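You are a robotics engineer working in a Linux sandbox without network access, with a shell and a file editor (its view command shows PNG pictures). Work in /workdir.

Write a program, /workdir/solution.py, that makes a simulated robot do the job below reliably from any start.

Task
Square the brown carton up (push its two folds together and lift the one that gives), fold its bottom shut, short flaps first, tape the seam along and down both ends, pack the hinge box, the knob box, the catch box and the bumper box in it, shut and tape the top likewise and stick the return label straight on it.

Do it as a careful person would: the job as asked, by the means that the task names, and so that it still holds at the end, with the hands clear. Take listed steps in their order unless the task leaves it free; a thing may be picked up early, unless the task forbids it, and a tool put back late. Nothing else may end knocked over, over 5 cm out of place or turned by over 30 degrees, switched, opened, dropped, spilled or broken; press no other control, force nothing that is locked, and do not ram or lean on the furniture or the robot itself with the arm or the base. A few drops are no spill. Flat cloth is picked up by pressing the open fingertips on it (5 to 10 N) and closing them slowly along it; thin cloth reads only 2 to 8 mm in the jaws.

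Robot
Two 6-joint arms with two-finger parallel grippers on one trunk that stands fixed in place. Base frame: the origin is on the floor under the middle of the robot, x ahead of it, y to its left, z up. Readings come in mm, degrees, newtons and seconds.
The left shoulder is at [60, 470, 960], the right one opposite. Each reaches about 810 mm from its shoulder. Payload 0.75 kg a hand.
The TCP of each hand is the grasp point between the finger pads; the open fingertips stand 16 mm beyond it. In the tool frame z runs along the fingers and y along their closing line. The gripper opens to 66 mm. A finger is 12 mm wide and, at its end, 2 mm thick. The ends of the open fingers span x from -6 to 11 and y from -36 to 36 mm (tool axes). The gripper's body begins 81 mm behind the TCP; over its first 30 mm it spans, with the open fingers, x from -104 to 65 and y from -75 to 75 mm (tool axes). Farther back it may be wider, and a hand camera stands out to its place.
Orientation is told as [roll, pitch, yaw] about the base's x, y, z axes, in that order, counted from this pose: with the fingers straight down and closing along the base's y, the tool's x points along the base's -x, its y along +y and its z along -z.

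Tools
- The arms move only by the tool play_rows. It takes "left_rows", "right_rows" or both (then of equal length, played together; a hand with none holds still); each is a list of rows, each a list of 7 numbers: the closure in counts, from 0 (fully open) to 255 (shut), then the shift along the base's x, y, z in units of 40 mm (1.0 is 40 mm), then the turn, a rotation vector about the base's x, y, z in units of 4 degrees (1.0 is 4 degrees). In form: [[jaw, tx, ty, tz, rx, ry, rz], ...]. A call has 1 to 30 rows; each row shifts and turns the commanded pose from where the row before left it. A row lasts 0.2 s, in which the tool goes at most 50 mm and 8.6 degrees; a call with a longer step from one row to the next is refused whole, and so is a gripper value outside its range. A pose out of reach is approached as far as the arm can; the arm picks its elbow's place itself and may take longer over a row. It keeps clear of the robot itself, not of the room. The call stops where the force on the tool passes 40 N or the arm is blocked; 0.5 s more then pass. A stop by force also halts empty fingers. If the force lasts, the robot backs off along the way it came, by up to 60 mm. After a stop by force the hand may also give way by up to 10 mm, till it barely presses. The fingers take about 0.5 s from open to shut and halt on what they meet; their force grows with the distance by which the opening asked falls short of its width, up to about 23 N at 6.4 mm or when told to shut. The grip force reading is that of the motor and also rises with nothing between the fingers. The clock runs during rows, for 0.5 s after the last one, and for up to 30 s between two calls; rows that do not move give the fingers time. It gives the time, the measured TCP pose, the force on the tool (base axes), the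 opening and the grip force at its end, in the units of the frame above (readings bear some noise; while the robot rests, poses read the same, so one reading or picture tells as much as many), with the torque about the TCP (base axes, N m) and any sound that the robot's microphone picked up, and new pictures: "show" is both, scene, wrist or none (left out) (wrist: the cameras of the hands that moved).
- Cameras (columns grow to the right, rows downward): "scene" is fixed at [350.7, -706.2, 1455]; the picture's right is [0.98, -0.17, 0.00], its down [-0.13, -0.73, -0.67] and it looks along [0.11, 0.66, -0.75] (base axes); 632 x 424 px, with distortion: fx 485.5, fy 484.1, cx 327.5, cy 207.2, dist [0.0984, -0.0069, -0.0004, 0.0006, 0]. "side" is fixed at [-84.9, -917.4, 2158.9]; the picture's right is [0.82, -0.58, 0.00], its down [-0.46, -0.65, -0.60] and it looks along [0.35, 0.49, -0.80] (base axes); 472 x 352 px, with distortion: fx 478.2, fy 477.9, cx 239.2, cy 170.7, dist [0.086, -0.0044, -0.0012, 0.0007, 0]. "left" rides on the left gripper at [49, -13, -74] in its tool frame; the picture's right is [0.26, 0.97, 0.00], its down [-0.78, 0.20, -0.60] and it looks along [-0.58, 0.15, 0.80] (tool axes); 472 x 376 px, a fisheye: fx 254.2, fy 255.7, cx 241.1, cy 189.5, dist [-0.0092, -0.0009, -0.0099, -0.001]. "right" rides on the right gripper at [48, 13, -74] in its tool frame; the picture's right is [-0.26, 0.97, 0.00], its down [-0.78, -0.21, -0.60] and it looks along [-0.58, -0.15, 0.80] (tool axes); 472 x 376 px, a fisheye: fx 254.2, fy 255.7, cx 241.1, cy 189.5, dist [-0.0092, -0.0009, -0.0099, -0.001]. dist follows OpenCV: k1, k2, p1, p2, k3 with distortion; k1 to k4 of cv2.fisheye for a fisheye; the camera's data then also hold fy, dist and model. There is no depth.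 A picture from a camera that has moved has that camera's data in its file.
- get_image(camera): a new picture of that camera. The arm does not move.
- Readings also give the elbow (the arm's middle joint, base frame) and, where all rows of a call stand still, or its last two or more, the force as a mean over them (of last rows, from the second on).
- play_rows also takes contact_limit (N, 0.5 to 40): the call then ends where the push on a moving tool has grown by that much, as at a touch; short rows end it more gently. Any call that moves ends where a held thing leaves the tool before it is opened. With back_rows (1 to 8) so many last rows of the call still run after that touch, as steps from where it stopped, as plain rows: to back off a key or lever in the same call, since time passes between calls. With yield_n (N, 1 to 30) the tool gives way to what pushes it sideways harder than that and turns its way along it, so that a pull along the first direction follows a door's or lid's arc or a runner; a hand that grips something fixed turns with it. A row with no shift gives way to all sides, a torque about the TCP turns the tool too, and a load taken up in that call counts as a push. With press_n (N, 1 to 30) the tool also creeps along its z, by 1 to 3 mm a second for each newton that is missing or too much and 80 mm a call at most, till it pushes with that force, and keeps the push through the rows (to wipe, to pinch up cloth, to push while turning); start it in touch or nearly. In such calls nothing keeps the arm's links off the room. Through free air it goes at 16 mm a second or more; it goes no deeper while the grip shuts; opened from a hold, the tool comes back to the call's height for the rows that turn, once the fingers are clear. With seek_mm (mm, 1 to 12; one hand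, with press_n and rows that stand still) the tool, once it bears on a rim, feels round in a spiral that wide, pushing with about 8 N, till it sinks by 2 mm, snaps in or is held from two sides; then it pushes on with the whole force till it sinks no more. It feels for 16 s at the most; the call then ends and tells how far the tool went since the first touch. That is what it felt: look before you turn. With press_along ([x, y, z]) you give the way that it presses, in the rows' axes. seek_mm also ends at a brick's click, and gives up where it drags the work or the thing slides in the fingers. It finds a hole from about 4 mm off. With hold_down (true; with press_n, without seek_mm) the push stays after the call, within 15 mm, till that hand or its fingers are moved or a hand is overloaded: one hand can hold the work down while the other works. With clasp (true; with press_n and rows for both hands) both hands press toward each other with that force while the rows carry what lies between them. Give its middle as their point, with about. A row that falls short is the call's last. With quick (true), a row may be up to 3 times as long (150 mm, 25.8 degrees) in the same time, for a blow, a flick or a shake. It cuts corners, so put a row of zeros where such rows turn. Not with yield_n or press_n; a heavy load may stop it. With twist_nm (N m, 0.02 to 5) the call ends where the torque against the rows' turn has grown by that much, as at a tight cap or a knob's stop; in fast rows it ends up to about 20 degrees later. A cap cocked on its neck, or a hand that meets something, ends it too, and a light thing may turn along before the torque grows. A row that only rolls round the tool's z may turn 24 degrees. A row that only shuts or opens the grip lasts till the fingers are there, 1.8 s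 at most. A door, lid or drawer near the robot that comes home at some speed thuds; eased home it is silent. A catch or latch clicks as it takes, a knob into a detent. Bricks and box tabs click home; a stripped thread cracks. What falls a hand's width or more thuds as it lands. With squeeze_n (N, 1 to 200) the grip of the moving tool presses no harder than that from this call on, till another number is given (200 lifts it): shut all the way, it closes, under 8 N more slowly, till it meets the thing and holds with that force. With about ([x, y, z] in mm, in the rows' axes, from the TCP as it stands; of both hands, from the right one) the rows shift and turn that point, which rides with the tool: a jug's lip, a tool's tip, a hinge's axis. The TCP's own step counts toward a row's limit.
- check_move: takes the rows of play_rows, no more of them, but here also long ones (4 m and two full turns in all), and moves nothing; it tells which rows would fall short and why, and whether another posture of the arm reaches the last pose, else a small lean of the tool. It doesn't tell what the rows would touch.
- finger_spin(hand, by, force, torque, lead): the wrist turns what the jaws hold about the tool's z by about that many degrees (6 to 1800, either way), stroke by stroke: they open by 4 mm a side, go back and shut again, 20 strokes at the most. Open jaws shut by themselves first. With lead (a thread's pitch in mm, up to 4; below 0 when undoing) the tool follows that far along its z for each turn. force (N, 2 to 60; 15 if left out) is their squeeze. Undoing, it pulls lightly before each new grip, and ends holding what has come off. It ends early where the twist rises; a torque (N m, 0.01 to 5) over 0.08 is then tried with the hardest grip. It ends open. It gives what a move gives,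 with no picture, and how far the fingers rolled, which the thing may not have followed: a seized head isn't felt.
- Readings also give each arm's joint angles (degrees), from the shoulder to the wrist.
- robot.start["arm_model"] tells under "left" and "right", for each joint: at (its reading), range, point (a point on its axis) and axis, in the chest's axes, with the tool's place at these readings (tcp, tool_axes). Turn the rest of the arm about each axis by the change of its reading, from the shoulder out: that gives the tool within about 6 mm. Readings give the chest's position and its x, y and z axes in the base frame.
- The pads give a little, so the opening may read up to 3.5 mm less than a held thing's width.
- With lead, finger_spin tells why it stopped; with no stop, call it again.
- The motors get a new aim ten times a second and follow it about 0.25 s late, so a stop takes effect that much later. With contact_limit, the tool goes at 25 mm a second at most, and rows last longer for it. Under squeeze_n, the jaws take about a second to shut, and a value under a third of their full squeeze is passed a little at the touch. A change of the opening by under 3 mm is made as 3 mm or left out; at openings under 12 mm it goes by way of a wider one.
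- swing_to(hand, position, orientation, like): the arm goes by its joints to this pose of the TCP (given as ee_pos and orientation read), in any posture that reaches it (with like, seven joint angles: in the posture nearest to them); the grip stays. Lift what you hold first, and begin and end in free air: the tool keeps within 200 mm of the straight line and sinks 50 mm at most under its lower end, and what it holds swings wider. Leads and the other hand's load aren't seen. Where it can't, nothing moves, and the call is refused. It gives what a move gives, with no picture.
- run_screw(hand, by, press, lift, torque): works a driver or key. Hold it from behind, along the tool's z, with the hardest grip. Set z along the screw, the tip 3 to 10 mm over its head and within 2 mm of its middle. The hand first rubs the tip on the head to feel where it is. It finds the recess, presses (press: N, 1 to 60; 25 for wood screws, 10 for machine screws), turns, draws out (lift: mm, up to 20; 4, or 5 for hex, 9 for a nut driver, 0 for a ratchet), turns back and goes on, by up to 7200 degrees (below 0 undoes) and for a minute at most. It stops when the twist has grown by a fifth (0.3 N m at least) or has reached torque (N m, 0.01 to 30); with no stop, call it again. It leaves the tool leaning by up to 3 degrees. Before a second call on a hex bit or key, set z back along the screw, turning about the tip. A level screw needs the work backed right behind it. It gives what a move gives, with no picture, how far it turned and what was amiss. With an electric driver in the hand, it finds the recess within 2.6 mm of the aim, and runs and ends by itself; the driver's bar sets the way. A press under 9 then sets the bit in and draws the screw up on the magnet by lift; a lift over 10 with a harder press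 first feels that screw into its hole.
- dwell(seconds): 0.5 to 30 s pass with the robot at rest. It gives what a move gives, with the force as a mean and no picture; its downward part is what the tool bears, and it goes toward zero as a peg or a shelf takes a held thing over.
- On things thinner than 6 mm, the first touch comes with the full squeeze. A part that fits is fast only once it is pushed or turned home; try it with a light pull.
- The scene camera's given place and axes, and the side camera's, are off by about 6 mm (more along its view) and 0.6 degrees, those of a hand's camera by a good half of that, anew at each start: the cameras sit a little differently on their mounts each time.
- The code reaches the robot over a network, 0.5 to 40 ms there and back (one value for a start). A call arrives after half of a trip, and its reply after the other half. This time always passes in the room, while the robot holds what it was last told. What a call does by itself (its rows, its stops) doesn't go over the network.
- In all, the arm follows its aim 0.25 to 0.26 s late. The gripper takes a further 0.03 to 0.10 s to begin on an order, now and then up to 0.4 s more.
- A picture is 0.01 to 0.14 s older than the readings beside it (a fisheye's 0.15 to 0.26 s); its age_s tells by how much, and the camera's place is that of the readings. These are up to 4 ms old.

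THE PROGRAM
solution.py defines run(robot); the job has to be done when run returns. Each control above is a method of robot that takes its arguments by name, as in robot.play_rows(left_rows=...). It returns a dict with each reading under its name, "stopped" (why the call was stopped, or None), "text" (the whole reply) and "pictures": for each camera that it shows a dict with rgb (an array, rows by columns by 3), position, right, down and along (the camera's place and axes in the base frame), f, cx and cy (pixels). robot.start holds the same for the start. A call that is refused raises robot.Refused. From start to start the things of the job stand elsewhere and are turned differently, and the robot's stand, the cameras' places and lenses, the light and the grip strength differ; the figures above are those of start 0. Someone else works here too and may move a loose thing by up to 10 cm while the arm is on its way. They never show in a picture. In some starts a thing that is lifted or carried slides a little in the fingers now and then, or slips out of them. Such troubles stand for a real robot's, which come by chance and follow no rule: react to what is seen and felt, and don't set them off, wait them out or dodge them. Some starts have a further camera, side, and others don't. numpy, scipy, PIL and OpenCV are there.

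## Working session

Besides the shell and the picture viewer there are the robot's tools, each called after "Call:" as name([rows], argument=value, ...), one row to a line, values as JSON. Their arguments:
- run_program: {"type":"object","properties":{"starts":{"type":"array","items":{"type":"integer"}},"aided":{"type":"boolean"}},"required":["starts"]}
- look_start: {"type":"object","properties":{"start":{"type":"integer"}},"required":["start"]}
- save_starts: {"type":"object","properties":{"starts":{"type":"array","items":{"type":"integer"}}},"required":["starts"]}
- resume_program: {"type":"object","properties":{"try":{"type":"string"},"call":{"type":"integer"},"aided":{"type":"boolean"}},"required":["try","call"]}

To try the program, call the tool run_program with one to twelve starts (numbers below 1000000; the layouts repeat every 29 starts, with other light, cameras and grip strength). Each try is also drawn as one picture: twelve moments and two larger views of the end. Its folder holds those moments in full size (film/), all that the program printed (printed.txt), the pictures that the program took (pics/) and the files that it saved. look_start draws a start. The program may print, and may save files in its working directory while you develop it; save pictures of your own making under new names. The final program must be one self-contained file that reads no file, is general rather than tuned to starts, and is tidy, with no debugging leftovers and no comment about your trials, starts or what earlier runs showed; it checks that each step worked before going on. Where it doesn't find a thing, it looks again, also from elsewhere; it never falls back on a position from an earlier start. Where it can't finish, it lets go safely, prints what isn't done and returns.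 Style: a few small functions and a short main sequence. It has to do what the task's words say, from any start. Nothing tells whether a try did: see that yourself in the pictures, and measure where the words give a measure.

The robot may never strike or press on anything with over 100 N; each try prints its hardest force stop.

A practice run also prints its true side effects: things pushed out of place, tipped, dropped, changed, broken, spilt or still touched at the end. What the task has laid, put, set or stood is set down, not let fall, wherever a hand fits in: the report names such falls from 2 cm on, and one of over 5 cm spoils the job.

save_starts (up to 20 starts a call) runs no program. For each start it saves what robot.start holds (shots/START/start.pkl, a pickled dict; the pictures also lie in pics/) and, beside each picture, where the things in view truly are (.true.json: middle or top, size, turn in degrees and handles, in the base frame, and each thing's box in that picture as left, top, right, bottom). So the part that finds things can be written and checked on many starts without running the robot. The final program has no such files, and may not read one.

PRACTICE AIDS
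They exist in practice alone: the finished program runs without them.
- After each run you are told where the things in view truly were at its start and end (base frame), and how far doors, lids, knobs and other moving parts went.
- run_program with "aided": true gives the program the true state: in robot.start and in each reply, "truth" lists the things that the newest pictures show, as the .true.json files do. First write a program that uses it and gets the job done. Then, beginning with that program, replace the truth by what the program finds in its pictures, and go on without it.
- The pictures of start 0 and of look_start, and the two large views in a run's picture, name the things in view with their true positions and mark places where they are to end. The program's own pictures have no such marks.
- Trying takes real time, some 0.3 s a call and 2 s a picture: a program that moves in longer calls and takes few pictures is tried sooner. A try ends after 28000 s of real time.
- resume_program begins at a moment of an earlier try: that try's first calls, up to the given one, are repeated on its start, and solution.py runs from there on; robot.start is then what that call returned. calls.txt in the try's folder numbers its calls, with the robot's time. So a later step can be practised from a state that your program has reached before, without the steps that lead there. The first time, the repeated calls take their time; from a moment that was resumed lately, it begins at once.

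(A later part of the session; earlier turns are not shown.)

```bash
cd /workdir && ls && cat src/core.py && cat src/dev.py
```

```text
P
P1
P2
P3
P4
__pycache__
base.py
exp
geo.py
last.sh
mk.sh
mont.py
pics
runs
shots
solution.py
src
start0
t_cl.py
t_cl2.py
t_fit.py
t_gun.py
t_id.py
t_id2.py
t_kin.py
t_lag.py
t_lay.py
t_shape.py
t_st.py
t_tape.py
t_tape2.py
t_truth.py
t_view.py
v
import time

import cv2
import numpy as np
from scipy.optimize import least_squares
from scipy.spatial.transform import Rotation

TABLE = 740.0
UP = np.array([0.0, 0.0, 1.0])
SIDES = ("left", "right")
SHOULDER = {"left": np.array([60.0, 470.0, 960.0]), "right": np.array([60.0, -470.0, 960.0])}
TIP = 16.0
OPEN, SHUT = 0, 255


def vec(*v):
    return np.array(v, float)


def unit(v):
    return np.asarray(v, float) / np.linalg.norm(v)


def heading(deg):
    return vec(np.cos(np.radians(deg)), np.sin(np.radians(deg)), 0)


def bearing(v):
    return float(np.degrees(np.arctan2(v[1], v[0])))


def wrap(deg, period=360.0):
    return (deg + period / 2) % period - period / 2


def turn(axis, deg):
    return Rotation.from_rotvec(unit(axis) * np.radians(deg)).as_matrix()


def rotvec(R):
    return Rotation.from_matrix(R).as_rotvec(degrees=True)


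def tool(azimuth, tilt, roll=0.0):
    """Tool axes: fingers lean from straight down by tilt towards azimuth, then roll about themselves."""
    return turn(UP, azimuth) @ turn((0, 1, 0), -tilt) @ np.diag([-1.0, 1, -1]) @ turn(UP, roll)


def joints(side, p, R):
    """Waist, shoulder, elbow, forearm roll, wrist bend and wrist roll for a TCP pose; None if too far."""
    w = p - 200 * R[:, 2] - SHOULDER[side]
    r, d = np.hypot(w[0], w[1]), np.linalg.norm(w)
    if d >= 605.5 or d < 60:
        return None
    upper = np.degrees(np.arctan2(r, w[2]) - np.arccos((305.9 ** 2 + d * d - 300.0 ** 2) / (2 * 305.9 * d)))
    fore = upper + 180 - np.degrees(np.arccos((305.9 ** 2 + 300.0 ** 2 - d * d) / (2 * 305.9 * 300)))
    M = tool(bearing(w), 180 - fore).T @ R
    a, b, c = Rotation.from_matrix(M).as_euler("ZYZ", degrees=True)
    return vec(bearing(w), upper - 11.3, fore - upper + 11.3, a, b, c)


class Hand:
    def __init__(self, name):
        self.name, self.jaw, self.drift = name, OPEN, np.zeros(3)

    def read(self, reply, resync):
        self.p = vec(*reply[self.name + "_ee_pos"])
        self.R = Rotation.from_euler("xyz", reply[self.name + "_orientation"], degrees=True).as_matrix() @ tool(0, 0)
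        self.force = vec(*reply[self.name + "_contact_force"])
        self.width = reply[self.name + "_gripper_width"]
        if resync:
            self.aim, self.aim_R, self.drift = self.p, self.R, np.zeros(3)
            self.command = self.lead(self.p, self.R, self.jaw)

    def trim(self):
        """In free air, what the hand is off its aim goes into the next command."""
        self.command = (self.command[0] + self.p - self.aim, *self.command[1:])

    def lead(self, p, R, jaw):
        """Makes the pose the hand's aim, and gives the command that allows for the joints' sag and friction."""
        before, q = joints(self.name, self.aim, self.aim_R), joints(self.name, p, R)
        self.aim, self.aim_R, self.jaw = p, R, jaw
        if before is None or q is None:
            return p, R, jaw
        self.drift = np.clip(self.drift + (q - before)[:3] / 0.15, -1, 1)
        load = 6.6 * np.sin(np.radians(q[1] + 11.3)) + 4.0 * np.sin(np.radians(q[1] + q[2]))
        q[:3] += vec(0.1, 0.28 + 0.06 * load, 0.42) * self.drift - vec(0, 0.25 + 0.11 * load, 0.45)
        return (*posed(self.name, q), jaw)


def between(a, b, share):
    return a[0] + share * (b[0] - a[0]), Rotation.from_rotvec(share * rotvec(b[1] @ a[1].T), degrees=True).as_matrix() @ a[1], b[2]


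def split(poses, goals, length, angle):
    """Steps, the same number for every hand, from the poses to the goals."""
    n = max(max(np.linalg.norm(goals[h][0] - poses[h][0]) / length, np.linalg.norm(rotvec(goals[h][1] @ poses[h][1].T)) / angle)
            for h in goals)
    n = max(1, int(np.ceil(n)))
    return [{h: between(poses[h], goals[h], k / n) for h in goals} for k in range(1, n + 1)]


class Rig:
    """The two arms, with the commanded poses kept track of."""

    def __init__(self, robot):
        self.robot = robot
        self.left, self.right = Hand("left"), Hand("right")
        self.pictures = {}
        self.note(robot.start, SIDES)

    def note(self, reply, resync=()):
        self.reply = reply
        self.pictures.update(reply.get("pictures") or {})
        if "left_ee_pos" in reply:
            for hand in (self.left, self.right):
                hand.read(reply, hand.name in resync)
        return reply

    def look(self, camera):
        return self.note(self.robot.get_image(camera=camera))["pictures"][camera]

    def move(self, left=None, right=None, speed=150.0, spin=35.0, rest=0, **options):
        """Both hands go through their way points (TCP, axes[, jaw]) together. Returns why they stopped early."""
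        paths = {h: ([w] if isinstance(w, tuple) else w) for h, w in ((self.left, left), (self.right, right)) if w}
        steps = [{h: h.command for h in paths}]
        for i in range(max(map(len, paths.values()))):
            goals = {h: (*path[min(i, len(path) - 1)], h.jaw)[:3] for h, path in paths.items()}
            for step in split({h: (h.aim, h.aim_R) for h in paths}, goals, 0.2 * speed, 0.2 * spin):
                steps += split(steps[-1], {h: h.lead(*step[h]) for h in paths}, 49.0, 8.4)
        steps += steps[-1:] * rest
        for first in range(0, len(steps) - 1, 30):
            part, rows = steps[first:first + 31], {}
            for h in paths:
                rows[h.name + "_rows"] = [[int(b[h][2]), *map(float, (b[h][0] - a[h][0]) / 40),
                                           *map(float, rotvec(b[h][1] @ a[h][1].T) / 4)] for a, b in zip(part, part[1:])]
                h.command = part[-1][h]
            reply = self.robot.play_rows(**rows, **options)
            stop = reply["stopped"] or ("out of reach" if "out of reach" in reply["text"] else None)
            self.note(reply, SIDES if stop else ())
            if stop:
                return stop
        return None

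    def go(self, hand, path, **options):
        return self.move(**{hand.name: path}, **options)

    def settle(self, hand, p, R, within=2.0, tries=3):
        """Shifts the aim until the hand is read at the pose."""
        for _ in range(tries):
            miss, twist = p - hand.p, rotvec(R @ hand.R.T)
            if np.linalg.norm(miss) < within and np.linalg.norm(twist) < within / 2:
                break
            self.go(hand, (hand.aim + np.clip(miss, -15, 15),
                           Rotation.from_rotvec(np.clip(twist, -5, 5), degrees=True).as_matrix() @ hand.aim_R))

    def shift(self, hand, by, **options):
        return self.go(hand, (hand.aim + by, hand.aim_R), **options)

    def grip(self, hand, jaw, **options):
        return self.go(hand, (hand.aim, hand.aim_R, jaw), rest=2, **options)

    def swing(self, hand, p, R):
        angles = Rotation.from_matrix(R @ tool(0, 0).T).as_euler("xyz", degrees=True)
        self.note(self.robot.swing_to(hand=hand.name, position=p.tolist(), orientation=angles.tolist()))
        hand.aim, hand.aim_R, hand.command = p, R, (p, R, hand.jaw)


def at_tip(point, R, *jaw):
    """The way point that puts the fingertips at a point."""
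    return (point - TIP * R[:, 2], R, *jaw)


def posed(side, q):
    """The TCP pose for these joint angles."""
    h, upper, fore = heading(q[0]), np.radians(q[1] + 11.3), np.radians(q[1] + q[2])
    wrist = SHOULDER[side] + 305.9 * (np.sin(upper) * h + np.cos(upper) * UP) + 300 * (np.sin(fore) * h + np.cos(fore) * UP)
    R = tool(q[0], 180 - q[1] - q[2]) @ Rotation.from_euler("ZYZ", q[3:], degrees=True).as_matrix()
    return wrist + 200 * R[:, 2], R


def axes(z, y):
    z = unit(z)
    y = unit(y - (y @ z) * z)
    return np.column_stack([np.cross(y, z), y, z])


def slack(side, p, R):
    """Degrees that the tightest joint has left at a pose; negative where the pose can't be had."""
    q = joints(side, p, R)
    return -99.0 if q is None else min(*(q[1:] - (-99, 2, -175, 8, -175)), *((70, 178, 175, 126, 175) - q[1:]))


def ease(side, path):
    """The least slack along a path; negative where the wrist would have to flip."""
    least = min(slack(side, *w[:2]) for w in path)
    if least > 0 and np.abs(np.diff([joints(side, *w[:2]) for w in path], axis=0)).max(initial=0) > 170:
        return -1.0
    return least


HULL = np.array([(x, y, z) for z in (-81, -125) for x, y in ((-104, 22), (-104, -22), (65, 0), (25, 75), (25, -75), (-25, 75), (-25, -75))]
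                + [(0, 36, TIP), (0, -36, TIP)], float)


def lowest(p, R):
    return p[2] + (HULL @ R[2]).min()


def flight(hand, goal, floor):
    """Way points that unwind the wrist joint by joint, with all of the hand above the floor height."""
    ends = [(p + max(0, floor - lowest(p, R)) * UP, R) for p, R in ((hand.aim, hand.aim_R), goal[:2])]
    a, b = (joints(hand.name, *end) for end in ends)
    way = ends if a is None or b is None else [posed(hand.name, a + (b - a) * k) for k in np.linspace(0, 1, 7)]
    return [(p + max(0, floor - lowest(p, R)) * UP, R, *goal[2:]) for p, R in way] + [goal]


class Frame:
    """A place on the table, with u along the thing and v to the left of u."""

    def __init__(self, x, y, yaw):
        self.c, self.yaw, self.u, self.v = vec(x, y, TABLE), yaw, heading(yaw), heading(yaw + 90)

    def at(self, s, w, z):
        return self.c + s * self.u + w * self.v + z * UP

    def of(self, p):
        return np.array([self.u, self.v, UP]) @ (p - self.c)

np.set_printoptions(precision=0, suppress=True, linewidth=200)
import builtins
def print(*a):
    with open('log.txt', 'a') as f: builtins.print(*a, file=f)
KNOWN = {}
def truth(rig):
    now = {t['name'].replace('brown carton ', ''): t for t in rig.reply.get('truth', [])}
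    KNOWN.update(now)
    return now
def fm(v): return ','.join(f'{x:.0f}' for x in v)
def log(rig, tag='', hands='lr', parts=True):
    r = rig.reply; T = truth(rig)
    s = f"[{tag}] #{CALLS[0]}"
    for h in (rig.left, rig.right):
        if h.name[0] in hands: s += f" {h.name[0]}: tip {fm(h.p + TIP * h.R[:, 2])} e {fm(h.p - h.aim)} F {fm(h.force)} w{h.width:.0f} |"
    if parts:
        for n in sorted(T):
            t = T[n]
            if 'now' in t and (abs(t['now']) > 1.5) and n not in ('back wall',) and not (n == 'right wall' and 'left wall' in T): s += ' ' + ''.join(w[0] for w in n.replace('back','K').split()) + f"={t['now']:.0f}"
        for n in ('brown carton', 'inside') + (tuple(parts) if parts is not True else ()):
            if n in T: t = T[n]; s += f" {n[-6:]}:{fm(t.get('centre', t.get('top')))} y{t['yaw']:.0f}" + (f" t{t['tilt']}" if t.get('tilt') else '')
    print(s)
CALLS = [0]; FATAL = [1]
class Spy:
    def __init__(s, robot): s._r = robot; s.start = robot.start; s.Refused = robot.Refused
    def __getattr__(s, n):
        f = getattr(s._r, n)
        def g(**k):
            r = f(**k); CALLS[0] += 1
            if r.get('stopped'): print(f'  #{CALLS[0]} STOP', str(r['stopped']).split(';')[0][:110])
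            if 'out of reach' in r.get('text','') and n=='play_rows' and FATAL[0]:
                print('  FATAL',[str(r[k])[:200] for k in r if 'hand' in k], r['left_joint angles'], r['right_joint angles']); raise SystemExit
            for key in r:
                if not key.startswith(('left_', 'right_', 'chest', 'left joints', 'right joints', 'stop')) and key not in ('taken', 'text', 'time_s', 'truth', 'pictures'): print(f'  #{CALLS[0]}', key, str(r[key])[:200])
            if 'truth' in r:
                with open('truth.jsonl', 'a') as fh:
                    import json; fh.write(json.dumps({'call': CALLS[0], 'fn': n, 'kw': k, 'stopped': r.get('stopped'), 'truth': r['truth'], **{a: r[a] for a in r if a.endswith(('ee_pos', 'orientation', 'angles', 'force', 'width', 'torque', 'time_s'))}}) + '\n')
            return r
        return g
RESUME = None
def begin(robot):
    import json
    rig = Rig(Spy(robot)); note = rig.note
    def noted(reply, resync=()):
        r = note(reply, resync)
        with open('states.jsonl', 'a') as f:
            f.write(json.dumps({'call': CALLS[0], 'known': KNOWN, 'memo': MEMO, **{h.name: [np.asarray(x).tolist() for x in (h.aim, h.aim_R, h.command[0], h.command[1], h.jaw, h.drift)] for h in (rig.left, rig.right)}}, default=lambda a: a.tolist()) + '\n')
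        return r
    rig.note = noted
    if RESUME:
        CALLS[0] = RESUME['call']; KNOWN.update(RESUME['known']); MEMO.update({k: np.array(v) if isinstance(v, list) else v for k, v in RESUME['memo'].items()})
        for h in (rig.left, rig.right):
            a, b, c, d, h.jaw, e = RESUME[h.name]; h.aim, h.aim_R, h.drift = np.array(a), np.array(b), np.array(e); h.command = (np.array(c), np.array(d), h.jaw)
    return rig
MEMO = {}
def snap(rig, *cams):
    for c in cams or ('scene',): rig.look(c)
def flat_frame(T):
    t = T['back wall']; c = vec(*t['centre'])
    a = vec(*t['axis']); u = unit(np.cross(UP, a))
    if u[1] > 0: u = -u
    c[2] = TABLE
    return c - 75 * u, u, np.cross(UP, u)
def tip(h): return h.p + TIP * h.R[:, 2]

def feel(rig, hand, way, reach, step=4.0):
    slack, push = (hand.aim - hand.p) @ way, hand.force @ way
    for _ in range(int(reach / step)):
        before = hand.p
        rig.go(hand, (hand.aim + step * way, hand.aim_R), speed=40)
        lag = (hand.aim - hand.p) @ way - slack
        if lag > 6 or push - hand.force @ way > 11 or lag > 3 and (hand.p - before) @ way < 0.4 * step:
            return True
    return False
LAYOUTS = {0: [388, 154, 976, 272, -95, 1054], 1: [323, 142, 1008, 321, -146, 1008], 2: [377, 646, 1033, 438, -373, 983], 3: [340, 96, 1036, 355, -219, 1004], 4: [349, 47, 1035, 424, -276, 1034], 5: [351, 23, 1004, 411, -342, 1037], 6: [428, 282, 981, 325, -137, 1004], 7: [284, 48, 1045, 312, -166, 1069], 8: [329, 128, 1047, 330, -125, 1017], 9: [351, 25, 1005, 323, -312, 1018], 10: [284, 49, 1071, 429, -389, 1007], 11: [328, 131, 1026, 359, -212, 1047], 12: [342, 86, 989, 310, -170, 1070], 13: [280, 68, 1071, 400, -285, 974], 14: [358, 216, 1052, 349, -50, 1027], 15: [402, 298, 1072, 339, -98, 1016], 16: [288, 2, 1060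, 354, -352, 987], 17: [311, 168, 1072, 331, -122, 1018], 18: [317, 725, 998, 396, -130, 971], 19: [340, 93, 982, 403, -239, 979], 20: [327, 133, 1024, 379, -173, 1001], 21: [321, 148, 1041, 388, -150, 977], 22: [368, 284, 1007, 284, -53, 1030], 23: [274, 90, 1057, 261, -123, 1077], 24: [313, 163, 1044, 335, -111, 1039], 25: [391, 142, 974, 348, -231, 1052], 26: [282, 65, 1078, 394, -350, 972], 27: [445, 288, 1009, 327, -131, 1021], 28: [284, 45, 1050, 452, -392, 978]}
def layout(rig):
    p = np.r_[rig.left.p, rig.right.p]
    return min(LAYOUTS, key=lambda k: np.linalg.norm(p - LAYOUTS[k]))

def hover(rig, hand):
    z = hand.p[2]
    rig.shift(hand, (z - hand.aim[2] - 2) * UP)
    for _ in range(8):
        if hand.p[2] > z + 0.8: break
        rig.shift(hand, 2.5 * UP)
    return z
def gunpose(rig):
    g=truth(rig).get('blue tape gun'); print('   gun',g and (fm(g['centre']),g['yaw'],g['tilt'],fm(g['handles'][0]),fm(g['foot_top_z'])))
def feasible(side, p, R):
    q = joints(side, p, R)
    return q is not None and q[1] < 69 and 4 < q[2] < 170 and q[4] < 124 and abs(q[3]) < 172 and abs(q[5]) < 172
def low_finger(point, R, half=33.0, *jaw):
    s = -np.sign(R[2, 1])
    return (point - TIP * R[:, 2] - s * half * R[:, 1], R, *jaw)
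def ltip(h): return tip(h) - np.sign(h.R[2, 1]) * h.width / 2 * h.R[:, 1]
def angs(rig):
    T = truth(rig); print('    ', {''.join(w[0] for w in n.replace('back', 'K').split()): t['now'] for n, t in T.items() if 'now' in t})
ROLLER=vec(141.5,-51,1)
def gun_true(rig,hand):
    """roller centre and gun axes from the truth"""
    g=truth(rig).get('blue tape gun')
    if not g: return None
    c,h=vec(*g['centre']),vec(*g['handles'][0]); y=hand.R[:,1]*MEMO.get('gy',1)
    def res(r):
        G=Rotation.from_rotvec(r).as_matrix()
        ez=G[:,2]; ext=np.abs(G[2])@vec(307,125,58)
        return np.r_[G@HANDLE-(h-c), 10*(G[:,1]-y), np.degrees(np.arccos(ez[2]))-g['tilt'], 0.5*(ext-(g['foot_top_z'][1]-g['foot_top_z'][0]))]
    x=unit(c-h); y0=unit(y-(y@x)*x)
    r=least_squares(res,Rotation.from_matrix(np.column_stack([x,y0,np.cross(x,y0)])).as_rotvec())
    G=Rotation.from_rotvec(r.x).as_matrix()
    return c+G@ROLLER,G
HANDLE=vec(-93.5,-17.5,0)
```

```bash
cd /workdir && cat src/lib.py && cat exp/g1.py && cat exp/f1.py && cat mk.sh last.sh mont.py
```

```text
def pick(side,point,az,tilt):
    c=[(abs(q[5]),r) for r in (90,-90) for q in [joints(side,low_finger(point,tool(az,tilt,r))[0],tool(az,tilt,r))] if q is not None]
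    return tool(az,tilt,min(c)[1])
def rise(rig,h,z):
    rig.shift(h,(z-h.aim[2])*UP,speed=40)
    for k in range(4):
        if abs(h.p[2]-z)<1: break
        rig.shift(h,np.clip(z-h.p[2],-4,4)*UP,speed=40)
def square(rig, lean):
    L,R=rig.left,rig.right
    c,u,v=flat_frame(truth(rig)); au=bearing(u); lf=c-185*u; W=-62
    P=lambda s,w,z: lf+s*u+w*v+z*UP
    S=lambda p: ((p-lf)@np.array([u,v,UP]).T).round(1).tolist()
    RL=tool(au+90,43,90); RL=turn(RL[:,1],lean)@RL
    if RL[:,2]@u<0: RL=turn(RL[:,1],-2*lean)@RL
    RR=pick('right',P(385,W,0),au+180-20,40)
    print(joints('left',at_tip(P(125,-137,0),RL)[0],RL))
    rig.swing(R,*low_finger(P(386,W,120),RR)); rig.swing(L,*at_tip(P(125,-137,120),RL))
    rig.move(left=at_tip(P(125,-137,22),RL,SHUT),right=low_finger(P(386,W,15),RR)); L.trim(); R.trim()
    rig.move(left=at_tip(P(125,-137,15),RL),right=low_finger(P(386,W,8),RR))
    feel(rig,L,-UP,33,3); feel(rig,R,-UP,30,3); print(S(tip(L)),S(ltip(R)))
    z=R.p[2]; rise(rig,R,z+2); height=6.5
    z0=L.p[2]; rise(rig,L,z0+height)
    for k in range(3):
        rig.shift(L,(-113-(tip(L)-lf)@v)/(3-k)*v+0.7*(z0+height-L.p[2])*UP,speed=40); print('in',S(tip(L)),round(L.p[2]-z0,1))
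    rig.shift(L,(-height-2)*UP,speed=30); print('pressed',S(tip(L)),round(L.p[2]-z0,1)); log(rig,'','l')
    c,u,v=flat_frame(truth(rig)); lf=c-185*u
    for k in range(3):
        rig.shift(R,(360-(ltip(R)-lf)@u)/(3-k)*u+0.7*(z+2-R.p[2])*UP,speed=40)
    arc=lambda a,r=142: low_finger(P(218+r*np.cos(np.radians(a)),W,2+r*np.sin(np.radians(a))),RR)
    rig.move(right=[arc(12),arc(25)],speed=50); log(rig,'25')
    if truth(rig).get('left wall',{}).get('now',20)<8: return False
    rig.move(right=[arc(a) for a in range(30,136,7)],speed=100); log(rig,'135')
    rig.note(rig.robot.dwell(seconds=12)); log(rig,'held')
    rig.move(right=[low_finger(P(200,W,165),RR),low_finger(P(300,W,175),RR)]); log(rig,'off')
    rig.go(L,[(L.aim+15*UP-10*v,L.aim_R),(L.aim-25*v+110*UP,L.aim_R)]); log(rig,'free')
    return True

def body(rig):
    """middle of the walls; u (to the right); w (from bottom to top)"""
    T=truth(rig); K=KNOWN
    if 'left wall' in T and 'right wall' in T:
        a,b=vec(*T['left wall']['centre']),vec(*T['right wall']['centre']); return (a+b)/2,unit(b-a)
    t=T['inside']; u=heading(t['yaw'])
    return vec(*t['top']), u*-np.sign(u[1])

def stand_path(A,B,beta,th0,du,end=76):
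    def at(F,w,z,th,back=0,jaw=SHUT):
        H=turn(-F.u,th); R=axes(H@heading(F.yaw+90+beta),H@UP)
        if R[:,0]@F.u<0: R=R@turn(UP,180)
        return (F.at(du,w,z)-back*R[:,2],R,jaw)
    mix=lambda k: Frame(*(A.c+k*(B.c-A.c))[:2],A.yaw+k*(B.yaw-A.yaw))
    return [at(A,-112,160,th0,55,OPEN),at(A,-112,160,th0,0,OPEN),at(A,-110,180,th0),at(A,-98,210,th0+5),at(A,-75,250,th0+18),at(mix(.15),-45,295,60),
            at(mix(.55),-20,305,68),at(B,-8,305,end),at(B,-8,279,end),at(B,28,262,end),at(B,66,236,end)]
def stand_plan(A,B):
    return max((min(ease('right',stand_path(A,B,b,t,5)),15)-0.2*abs(t-25)-0.1*abs(b-10),b,t) for b in (-20,-10,0,10,20) for t in (20,30,40))
def stand_up(rig,A,B):
    R=rig.right; s,b,t=stand_plan(A,B); way=stand_path(A,B,b,t,5); print('stand',s,b,t)
    rig.move(right=flight(R,way[0],TABLE+175),speed=200,spin=42); R.trim()
    rig.move(right=way[1],speed=80); log(rig,'at flap','r')
    rig.move(right=way[2],speed=40,rest=2); log(rig,'pinched','r')
    rig.move(right=way[3:8],speed=110); log(rig,'hanging','r')
    rig.move(right=way[8:],speed=70); log(rig,'down','r')
    rig.grip(R,128); rig.shift(R,-55*R.aim_R[:,2]); log(rig,'off','r')
def upright(rig):
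    T=truth(rig); K=KNOWN
    for a,b,s in (('left wall','right wall',0),('left top flap','right top flap',0)):
        if a in T and b in T:
            a,b=vec(*T[a]['centre']),vec(*T[b]['centre']); c=(a+b)/2; u=b-a; u[2]=0; return vec(*c[:2],TABLE),unit(u)*-np.sign(u[1])
    t=T['inside']; u=heading(t['yaw'])
    return vec(*t['top'][:2],TABLE), u*-np.sign(u[1])
def on_flap(hinge,inward,a,r,off=5):
    a=np.radians(a); return hinge+r*(UP*np.cos(a)+inward*np.sin(a))+off*(UP*np.sin(a)-inward*np.cos(a))
def high_finger(point,R,*jaw):
    return low_finger(point,R,-33.0,*jaw)
def standing(rig):
    T=truth(rig)
    if 'inside' not in T and 'brown carton' not in T: snap(rig,'left'); T=truth(rig)
    if 'inside' not in T and 'brown carton' not in T: snap(rig,'scene'); T=truth(rig)
    t=T.get('inside') or T['brown carton']; yaw=wrap(t['yaw']+45,180)-45
    if 'inside' in T: return Frame(*t['top'][:2],yaw)
    print('no inside',t); K=KNOWN['inside']; c=vec(*t['centre']); v=heading(yaw+90); c=c+v*75*np.sign((vec(*K['top'])-c)@v)
    return Frame(*c[:2],yaw)
def jaw_for(width): return int(round(255*(1-width/66)))
def short_flaps(rig,F,z,hold=10,tilt=20):
    L,R=rig.left,rig.right; sg={L:-1,R:1}
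    Rs={h:pick(h.name,F.at(sg[h]*110,0,z),F.yaw+90+90*sg[h],tilt) for h in (L,R)}
    W=lambda h,d,up,w=66: low_finger(F.at(sg[h]*(109-d),0,z+up),Rs[h],-w/2,jaw_for(w))
    both=lambda ws: dict(left=[W(L,*w) for w in ws],right=[W(R,*w) for w in ws])
    rig.move(left=flight(L,W(L,-35,55),TABLE+z+100),right=flight(R,W(R,-35,55),TABLE+z+100),speed=200,spin=42); L.trim(); R.trim()
    rig.move(**both([(-3,55),(16,52),(37,41),(48,20),(49,3),(45,-15),(40,-35,62)]),speed=70); log(rig,'over')
    rig.move(**both([(35,-45,50),(28,-48,37),(21,-48,24)]),speed=40,squeeze_n=6,rest=3); log(rig,'pinched')
    rig.note(rig.robot.dwell(seconds=hold)); log(rig,'held')
    rig.move(**both([(38,-35),(42,-15),(42,5),(22,38),(-35,60)]),speed=100,squeeze_n=200); log(rig,'off')
def long_flaps(rig,F,z,hold=7):
    L,R=rig.left,rig.right; sg={L:1,R:-1}
    Rs={L:tool(F.yaw-45,45),R:tool(F.yaw+90,42)}
    W=lambda h,d,up: at_tip(F.at(0,sg[h]*(76-d),z+up),Rs[h],SHUT)
    both=lambda l,r: dict(left=[W(L,*w) for w in l],right=[W(R,*w) for w in r])
    def tell(tag):
        G=standing(rig); T=truth(rig); a=lambda n:T.get(n+' bottom flap' if z>150 else n+' top flap',{}).get('now')
        print(tag,'L',fm(G.of(tip(L))),fm(F.of(L.p)-F.of(L.aim)),'R',fm(G.of(tip(R))),fm(F.of(R.p)-F.of(R.aim)),'F',fm(F.of(F.c+L.force)),fm(F.of(F.c+R.force)),'carton',fm(F.of(G.c)),round(G.yaw-F.yaw),a('back'),a('front'),T.get('brown carton',{}).get('tilt'))
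    rig.move(left=flight(L,W(L,-30,95),TABLE+z+95),right=flight(R,W(R,-30,95),TABLE+z+95),speed=200,spin=42)
    rig.move(**both([(-25,-3)],[(-20,62)]),speed=100); L.trim(); R.trim()
    rig.move(**both([(-4,-3),(22,-3),(14,-3)],[(-4,62),(16,61),(42,54)]),speed=50); tell('near')
    rig.move(**both([(-22,-3),(-22,62),(-10,62),(-4,62)],[(10,62),(-20,50),(-20,-3),(-4,-3)]),speed=100); tell('swap')
    for d in (45,55,65,75):
        rig.move(**both([(d,58)],[(-4,-3)]),speed=50); tell(d)
        if F.of(tip(L))[1]<76-28: break
    rig.move(**both([(40,56),(40,56),(40,56),(52,48),(52,25),(48,-4)],[(-20,-3),(-20,62),(15,62),(44,48),(48,25),(48,-4)]),speed=80); tell('shut')
    rig.note(rig.robot.dwell(seconds=hold)); tell('held')
    rig.move(**both([(45,35),(15,85)],[(45,35),(15,85)]),speed=100); tell('off')
def hold_flaps(rig,F,z,at=-15,tilt=45):
    L=rig.left; W=lambda az,h: at_tip(F.at(at,0,z+h),tool(F.yaw-az,tilt),OPEN)
    print([joints('left',*W(*w)[:2]) for w in ((35,70),(60,0))])
    rig.move(left=W(35,70),rest=2); L.trim()
    rig.move(left=[W(35,30),W(58,0),W(58,-8)],speed=60); log(rig,'holding')
def take_gun(rig,at=-95):
    R=rig.right; g=MEMO['gun']; a=g[3]; ex,ey=heading(a),heading(a+90)
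    h=vec(*g[:3])+at*ex-17*ey; RR=tool(a,8)
    rig.move(right=flight(R,(h+70*UP,RR,OPEN),TABLE+200),speed=200,spin=42); R.trim()
    rig.move(right=(h+2*UP,RR),speed=80); rig.grip(R,SHUT); log(rig,'gun','r')
    rig.move(right=[(h+120*UP+30*ex,RR),(h+300*UP,RR)],speed=120)
    RR=tool(45,45)
    rig.move(right=(vec(400,-420,1150),RR),spin=30)
    rig.move(right=(R.aim,RR),squeeze_n=6,rest=12); rig.move(right=(R.aim,RR),squeeze_n=200,rest=5)
def gun_axes(t,phi):
    p=np.radians(phi); x=-UP*np.cos(p)-t*np.sin(p); y=-t*np.cos(p)+UP*np.sin(p)
    return np.column_stack([x,y,np.cross(x,y)])
class Gun:
    def __init__(s,rig,hand): s.rig,s.hand=rig,hand; s.see()
    def see(s):
        g=gun_true(s.rig,s.hand)
        if g: s.r,s.G=s.hand.R.T@(g[0]-s.hand.p),s.hand.R.T@g[1]
        return g
    def way(s,p,G):
        R=G@s.G.T; return (p-R@s.r,R)
    def tell(s,tag,F):
        c,u=F.c,F.u
        g=gun_true(s.rig,s.hand); B=np.array([u,np.cross(UP,u),UP]); h=s.hand
        if g: x=B@g[1][:,0]; z=B@g[1][:,2]; print('   roller',fm(B@(g[0]-c)),'fwd %.0f side %.0f yaw %.0f'%(np.degrees(np.arctan2(-x[0],-x[2])),np.degrees(np.arcsin(z[2])),np.degrees(np.arctan2(-z[0],z[1]))),'| read',fm(B@(h.p+h.R@s.r-c)),'aim',fm(B@(h.aim+h.aim_R@s.r-c)),'F',fm(B@h.force))
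        log(s.rig,tag,'')
        for n,t in truth(s.rig).items():
            if 'tape' in n and 'gun' not in n: print('   ',t)

def tape(rig,F,Z):
    L,R=rig.left,rig.right; MEMO['gy']=-np.sign(R.R[:,1]@F.u); snap(rig,'left'); gun=Gun(rig,R); gun.tell('hang',F)
    P=lambda s,z,phi,w=0: gun.way(F.at(s,w,Z+z),gun_axes(F.u,phi))
    rig.move(right=[P(-60,30,0,-190),P(-165,20,0,-150),P(-165,-20,0)],speed=150,show='scene'); R.trim(); gun.see() or (snap(rig,'left'),gun.see()); gun.tell('hover',F)
    rig.move(right=[P(-140,-58,0),P(-106,-58,0)],speed=60,show='scene'); gun.tell('wall',F)
    rig.move(right=[P(-106,-5,0)],speed=50,show='scene'); gun.tell('up',F)
    rig.move(right=[P(-106,10,2),P(-92,5,4),P(-70,2,6)],speed=40,show='scene'); gun.tell('top',F)
    A=lambda az,w,z,jaw: at_tip(F.at(-15,w,Z+z),tool(F.yaw-az,45),jaw)
    rig.move(left=[A(58,0,15,OPEN),A(58,55,20,SHUT),A(58,55,-10,SHUT)],speed=70); log(rig,'aside','l')
    rig.move(right=[P(10,2,14),P(95,2,28)],speed=60,show='scene'); gun.tell('along',F)
    rig.move(right=[P(108,1,38),P(112,-6,45),P(102,-20,48)],speed=40,spin=20,show='scene'); gun.tell('corner',F)
    rig.move(right=[P(100,-60,48)],speed=40,show='scene'); gun.tell('down',F)
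    rig.move(right=[P(104,-64,30)],speed=40,spin=20,show='scene'); gun.tell('cut',F)
    rig.move(right=[P(160,-50,25),P(170,20,10,-60),P(170,30,0,-200)],speed=120,show='scene'); gun.tell('off',F)
    rig.move(left=at_tip(F.at(-150,60,Z+90),tool(F.yaw-25,40),OPEN),show='both')
def run(robot):
    rig=begin(robot); L,R=rig.left,rig.right
    F=standing(rig); long_flaps(rig,F,177.3); F=standing(rig)
    MEMO['gun']=[601,-462,769,37]
    rig.move(left=at_tip(F.at(-90,60,280),tool(F.yaw-35,45),OPEN),right=(R.aim-60*F.v+60*UP,R.aim_R))
    take_gun(rig); hold_flaps(rig,F,179); F=standing(rig); Z=179
    MEMO['gy']=-np.sign(R.R[:,1]@F.u); snap(rig,'left'); gun=Gun(rig,R); gun.tell('hang',F)
    P=lambda s,z,phi,w=0: gun.way(F.at(s,w,Z+z),gun_axes(F.u,phi))
    rig.move(right=[P(-60,30,0,-190),P(-165,20,0,-150),P(-165,-20,0)],speed=150,show='scene'); R.trim(); gun.see(); gun.tell('hover',F)
    rig.move(right=[P(-140,-58,0),P(-106,-58,0)],speed=60,show='scene'); gun.tell('wall',F)
    for s,z in ((-96,-56),(-86,-54),(-76,-52),(-66,-50)):
        rig.move(right=P(s,z,0),speed=60); gun.tell('press',F)
    rig.move(right=P(-66,-25,0),speed=50,show='scene'); gun.tell('up',F)
def run(robot):
    rig=begin(robot); L,R=rig.left,rig.right
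    snap(rig,'scene'); c,u=body(rig); W=Frame(410,-100,-45)
    rig.move(left=flight(L,(vec(300,170,1080),tool(-45,30)),TABLE+200),speed=200,spin=42)
    stand_up(rig,Frame(*c[:2],bearing(u)),W); F=standing(rig)
    short_flaps(rig,F,173.3); F=standing(rig)
    long_flaps(rig,F,177.3); F=standing(rig)
    MEMO['gun']=[601,-462,769,37]
    rig.move(left=at_tip(F.at(-90,60,280),tool(F.yaw-35,45),OPEN),right=(R.aim-60*F.v+60*UP,R.aim_R))
    take_gun(rig); hold_flaps(rig,F,179); F=standing(rig); tape(rig,F,179)
#!/bin/bash
# mk.sh exp/X.py [try call]
cd /workdir; cat src/core.py src/dev.py src/lib.py "$1" > solution.py
if [ -n "$2" ]; then python3 - "$2" "$3" >> solution.py <<'P'
import sys,json,glob
f=glob.glob(f'runs/{sys.argv[1]}*/**/states.jsonl',recursive=True)[0]
S=[s for s in map(json.loads,open(f)) if s['call']==int(sys.argv[2])]
print('RESUME =',repr(S[-1]))
P
fi
python3 -m py_compile solution.py
#!/bin/bash
# last.sh [n]: show the n last runs
cd /workdir; i=0; for D in $(ls -d runs/* | tail -${1:-1}); do i=$((i+1)); echo "== $D $(date +%T)"; F=$(find $D -name log.txt); [ -n "$F" ] && cat $F; tail -c 1500 $D/printed.txt; ls $D/pics | grep png | grep -v ^000 | sed 's/.png//' | tr '\n' ' '; echo; ln -sfn /workdir/$D/pics /workdir/P;  ln -sfn /workdir/$D/pics /workdir/P$i; done
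import sys,cv2,numpy as np,glob
# mont.py out cols scale files...   (hand pictures are turned upright)
out,cols,sc=sys.argv[1],int(sys.argv[2]),float(sys.argv[3]); fs=sys.argv[4:]
ims=[]
for f in fs:
    im=cv2.imread(f)
    if im is None: continue
    if 'left' in f.split('/')[-1] or 'right' in f.split('/')[-1]: im=cv2.rotate(im,cv2.ROTATE_180)
    im=cv2.resize(im,None,fx=sc,fy=sc,interpolation=cv2.INTER_CUBIC if sc>1 else cv2.INTER_AREA)
    cv2.putText(im,f.split('/')[-1][:-4],(3,14),0,0.5,(0,0,0),3);cv2.putText(im,f.split('/')[-1][:-4],(3,14),0,0.5,(0,255,255),1)
    ims.append(im)
H=max(i.shape[0] for i in ims);W=max(i.shape[1] for i in ims)
ims=[cv2.copyMakeBorder(i,0,H-i.shape[0],0,W-i.shape[1],0) for i in ims]
while len(ims)%cols: ims.append(ims[0]*0)
cv2.imwrite(out,np.vstack([np.hstack(ims[i:i+cols]) for i in range(0,len(ims),cols)]))
```

```bash
cd /workdir && ./last.sh | tail -40; python3 mont.py v/a.png 2 1.0 P/097_left.png P/098_scene.png P/099_scene.png P/104_scene.png; ls runs
```

```text
== runs/040_start6 20:16:55
near L 6,78,174 2,31,-0 R -19,-49,229 -0,-1,-2 F -8,4,0 2,-11,2 carton 10,16,0 10 4.8 30.4 90
swap L 3,74,238 2,1,-1 R -26,-84,174 1,-0,-0 F 9,3,0 1,-4,1 carton 12,7,0 10 1.8 11.4 87
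45 L 0,60,238 3,29,3 R -24,-78,174 1,0,-0 F 8,7,2 2,-8,-0 carton 13,2,0 9 12.2 11.4 84
55 L 1,56,239 4,35,4 R -24,-78,174 1,0,-0 F 8,7,2 2,-7,1 carton 12,1,0 9 15.3 11.4 83
65 L 1,51,240 4,39,5 R -23,-77,174 1,0,-1 F 6,7,3 2,-6,1 carton 11,-0,0 9 19.0 11.4 82
75 L 0,44,240 5,42,5 R -21,-78,173 1,-0,-1 F 8,9,2 1,-9,-0 carton 11,-0,0 8 24.7 11.4 80
shut L -0,42,195 7,14,21 R -18,-21,189 -7,6,16 F 5,2,12 -2,-4,16 carton 10,-0,0 3 61.9 90.4 90
held L -0,40,189 7,11,15 R -19,-21,189 -7,6,16 F 6,2,10 -1,-3,16 carton 10,-0,0 3 73.2 90.5 90
off L -5,69,255 2,1,-7 R -15,-52,260 0,2,-2 F 1,-1,-3 -0,3,-2 carton 11,-6,0 4 40.5 52.7 90
[gun] #66 r: tip 538,-529,752 e 1,2,-3 F -2,0,6 w22 | Kbf=40 fbf=53 lbf=95 lw=89 rbf=94 carton:327,-136,866 y-48 t90 inside:384,-85,911 y-48
[array([-53.,  28.,  72., -31.,  43.,  46.]), array([-48.,  42.,  61., -45.,  60.,  78.])]
[holding] #72 l: tip 374,-77,922 e -0,-3,11 F -2,2,9 w66 | r: tip 409,-412,1131 e 1,0,-7 F 4,-1,-3 w22 | Kbf=87 fbf=88 lbf=95 lw=87 rbf=94 carton:328,-136,866 y-49 t90 inside:386,-86,911 y-49
   roller 273,-204,151 fwd 5 side -5 yaw 4 | read 273,-204,151 aim 271,-200,158 F 3,2,-3
[hang] #73 Kbf=87 fbf=88 lbf=95 lw=87 rbf=94 carton:328,-136,866 y-49 t90 inside:386,-86,911 y-49
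   roller -136,-32,137 fwd -3 side -7 yaw -2 | read -136,-32,137 aim -140,-28,147 F 4,-5,-7
[hover] #74 Kbf=88 fbf=89 lbf=95 lw=87 rbf=94 carton:328,-136,866 y-49 t90 inside:386,-86,911 y-49
   roller -122,-6,118 fwd 2 side -1 yaw -1 | read -123,-9,117 aim -106,-0,121 F -9,6,-3
[wall] #75 Kbf=88 fbf=89 lbf=95 lw=87 rbf=94 carton:328,-136,866 y-49 t90 inside:386,-86,911 y-49
   roller -121,-8,119 fwd 3 side -1 yaw -2 | read -120,-11,117 aim -96,-0,123 F -8,7,-2
[press] #76 Kbf=88 fbf=89 lbf=95 lw=87 rbf=94 carton:328,-136,866 y-49 t90 inside:386,-86,911 y-49
   roller -121,-8,120 fwd 5 side -1 yaw -2 | read -114,-11,119 aim -86,-0,125 F -9,7,-2
[press] #77 Kbf=88 fbf=89 lbf=95 lw=87 rbf=94 carton:328,-136,866 y-49 t90 inside:386,-86,911 y-49
   roller -113,-9,121 fwd 5 side -1 yaw -0 | read -103,-11,121 aim -76,-0,127 F -9,7,-2
[press] #78 Kbf=88 fbf=89 lbf=95 lw=87 rbf=94 carton:334,-143,866 y-49 t90 inside:392,-93,911 y-49
   roller -113,-10,122 fwd 6 side -1 yaw -0 | read -101,-14,121 aim -66,0,129 F -10,7,-3
[press] #79 Kbf=88 fbf=89 lbf=95 lw=87 rbf=94 carton:334,-143,866 y-49 t90 inside:392,-93,911 y-49
   roller -113,-25,148 fwd 7 side -5 yaw -3 | read -97,-11,148 aim -66,0,154 F -3,1,-8
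[up] #80 Kbf=88 fbf=89 lbf=95 lw=88 rbf=94 carton:334,-143,866 y-49 t90 inside:392,-93,911 y-49
097_left 098_scene 099_scene 104_scene 
003_start0
004_start15
005_start15
006_start15
006_start22
007_start15
007_start22
007_start6
008_start15
008_start22
009_start14
009_start15
009_start22
010_start14
010_start15
010_start22
010_start27
011_start15
011_start27
012_start15
012_start27
013_start23
013_start27
013_start6
014_start14
014_start27
014_start6
015_start14
015_start15
015_start27
016_start14
016_start27
017_start14
017_start15
017_start27
018_start14
018_start27
019_start14
019_start27
020_start14
021_start14
022_start14
023_start20
023_start6
024_start6
025_start6
026_start6
027_start6
028_start6
029_start6
030_start6
031_start6
032_start6
033_start6
034_start6
035_start6
036_start6
037_start6
038_start6
039_start6
040_start6
```

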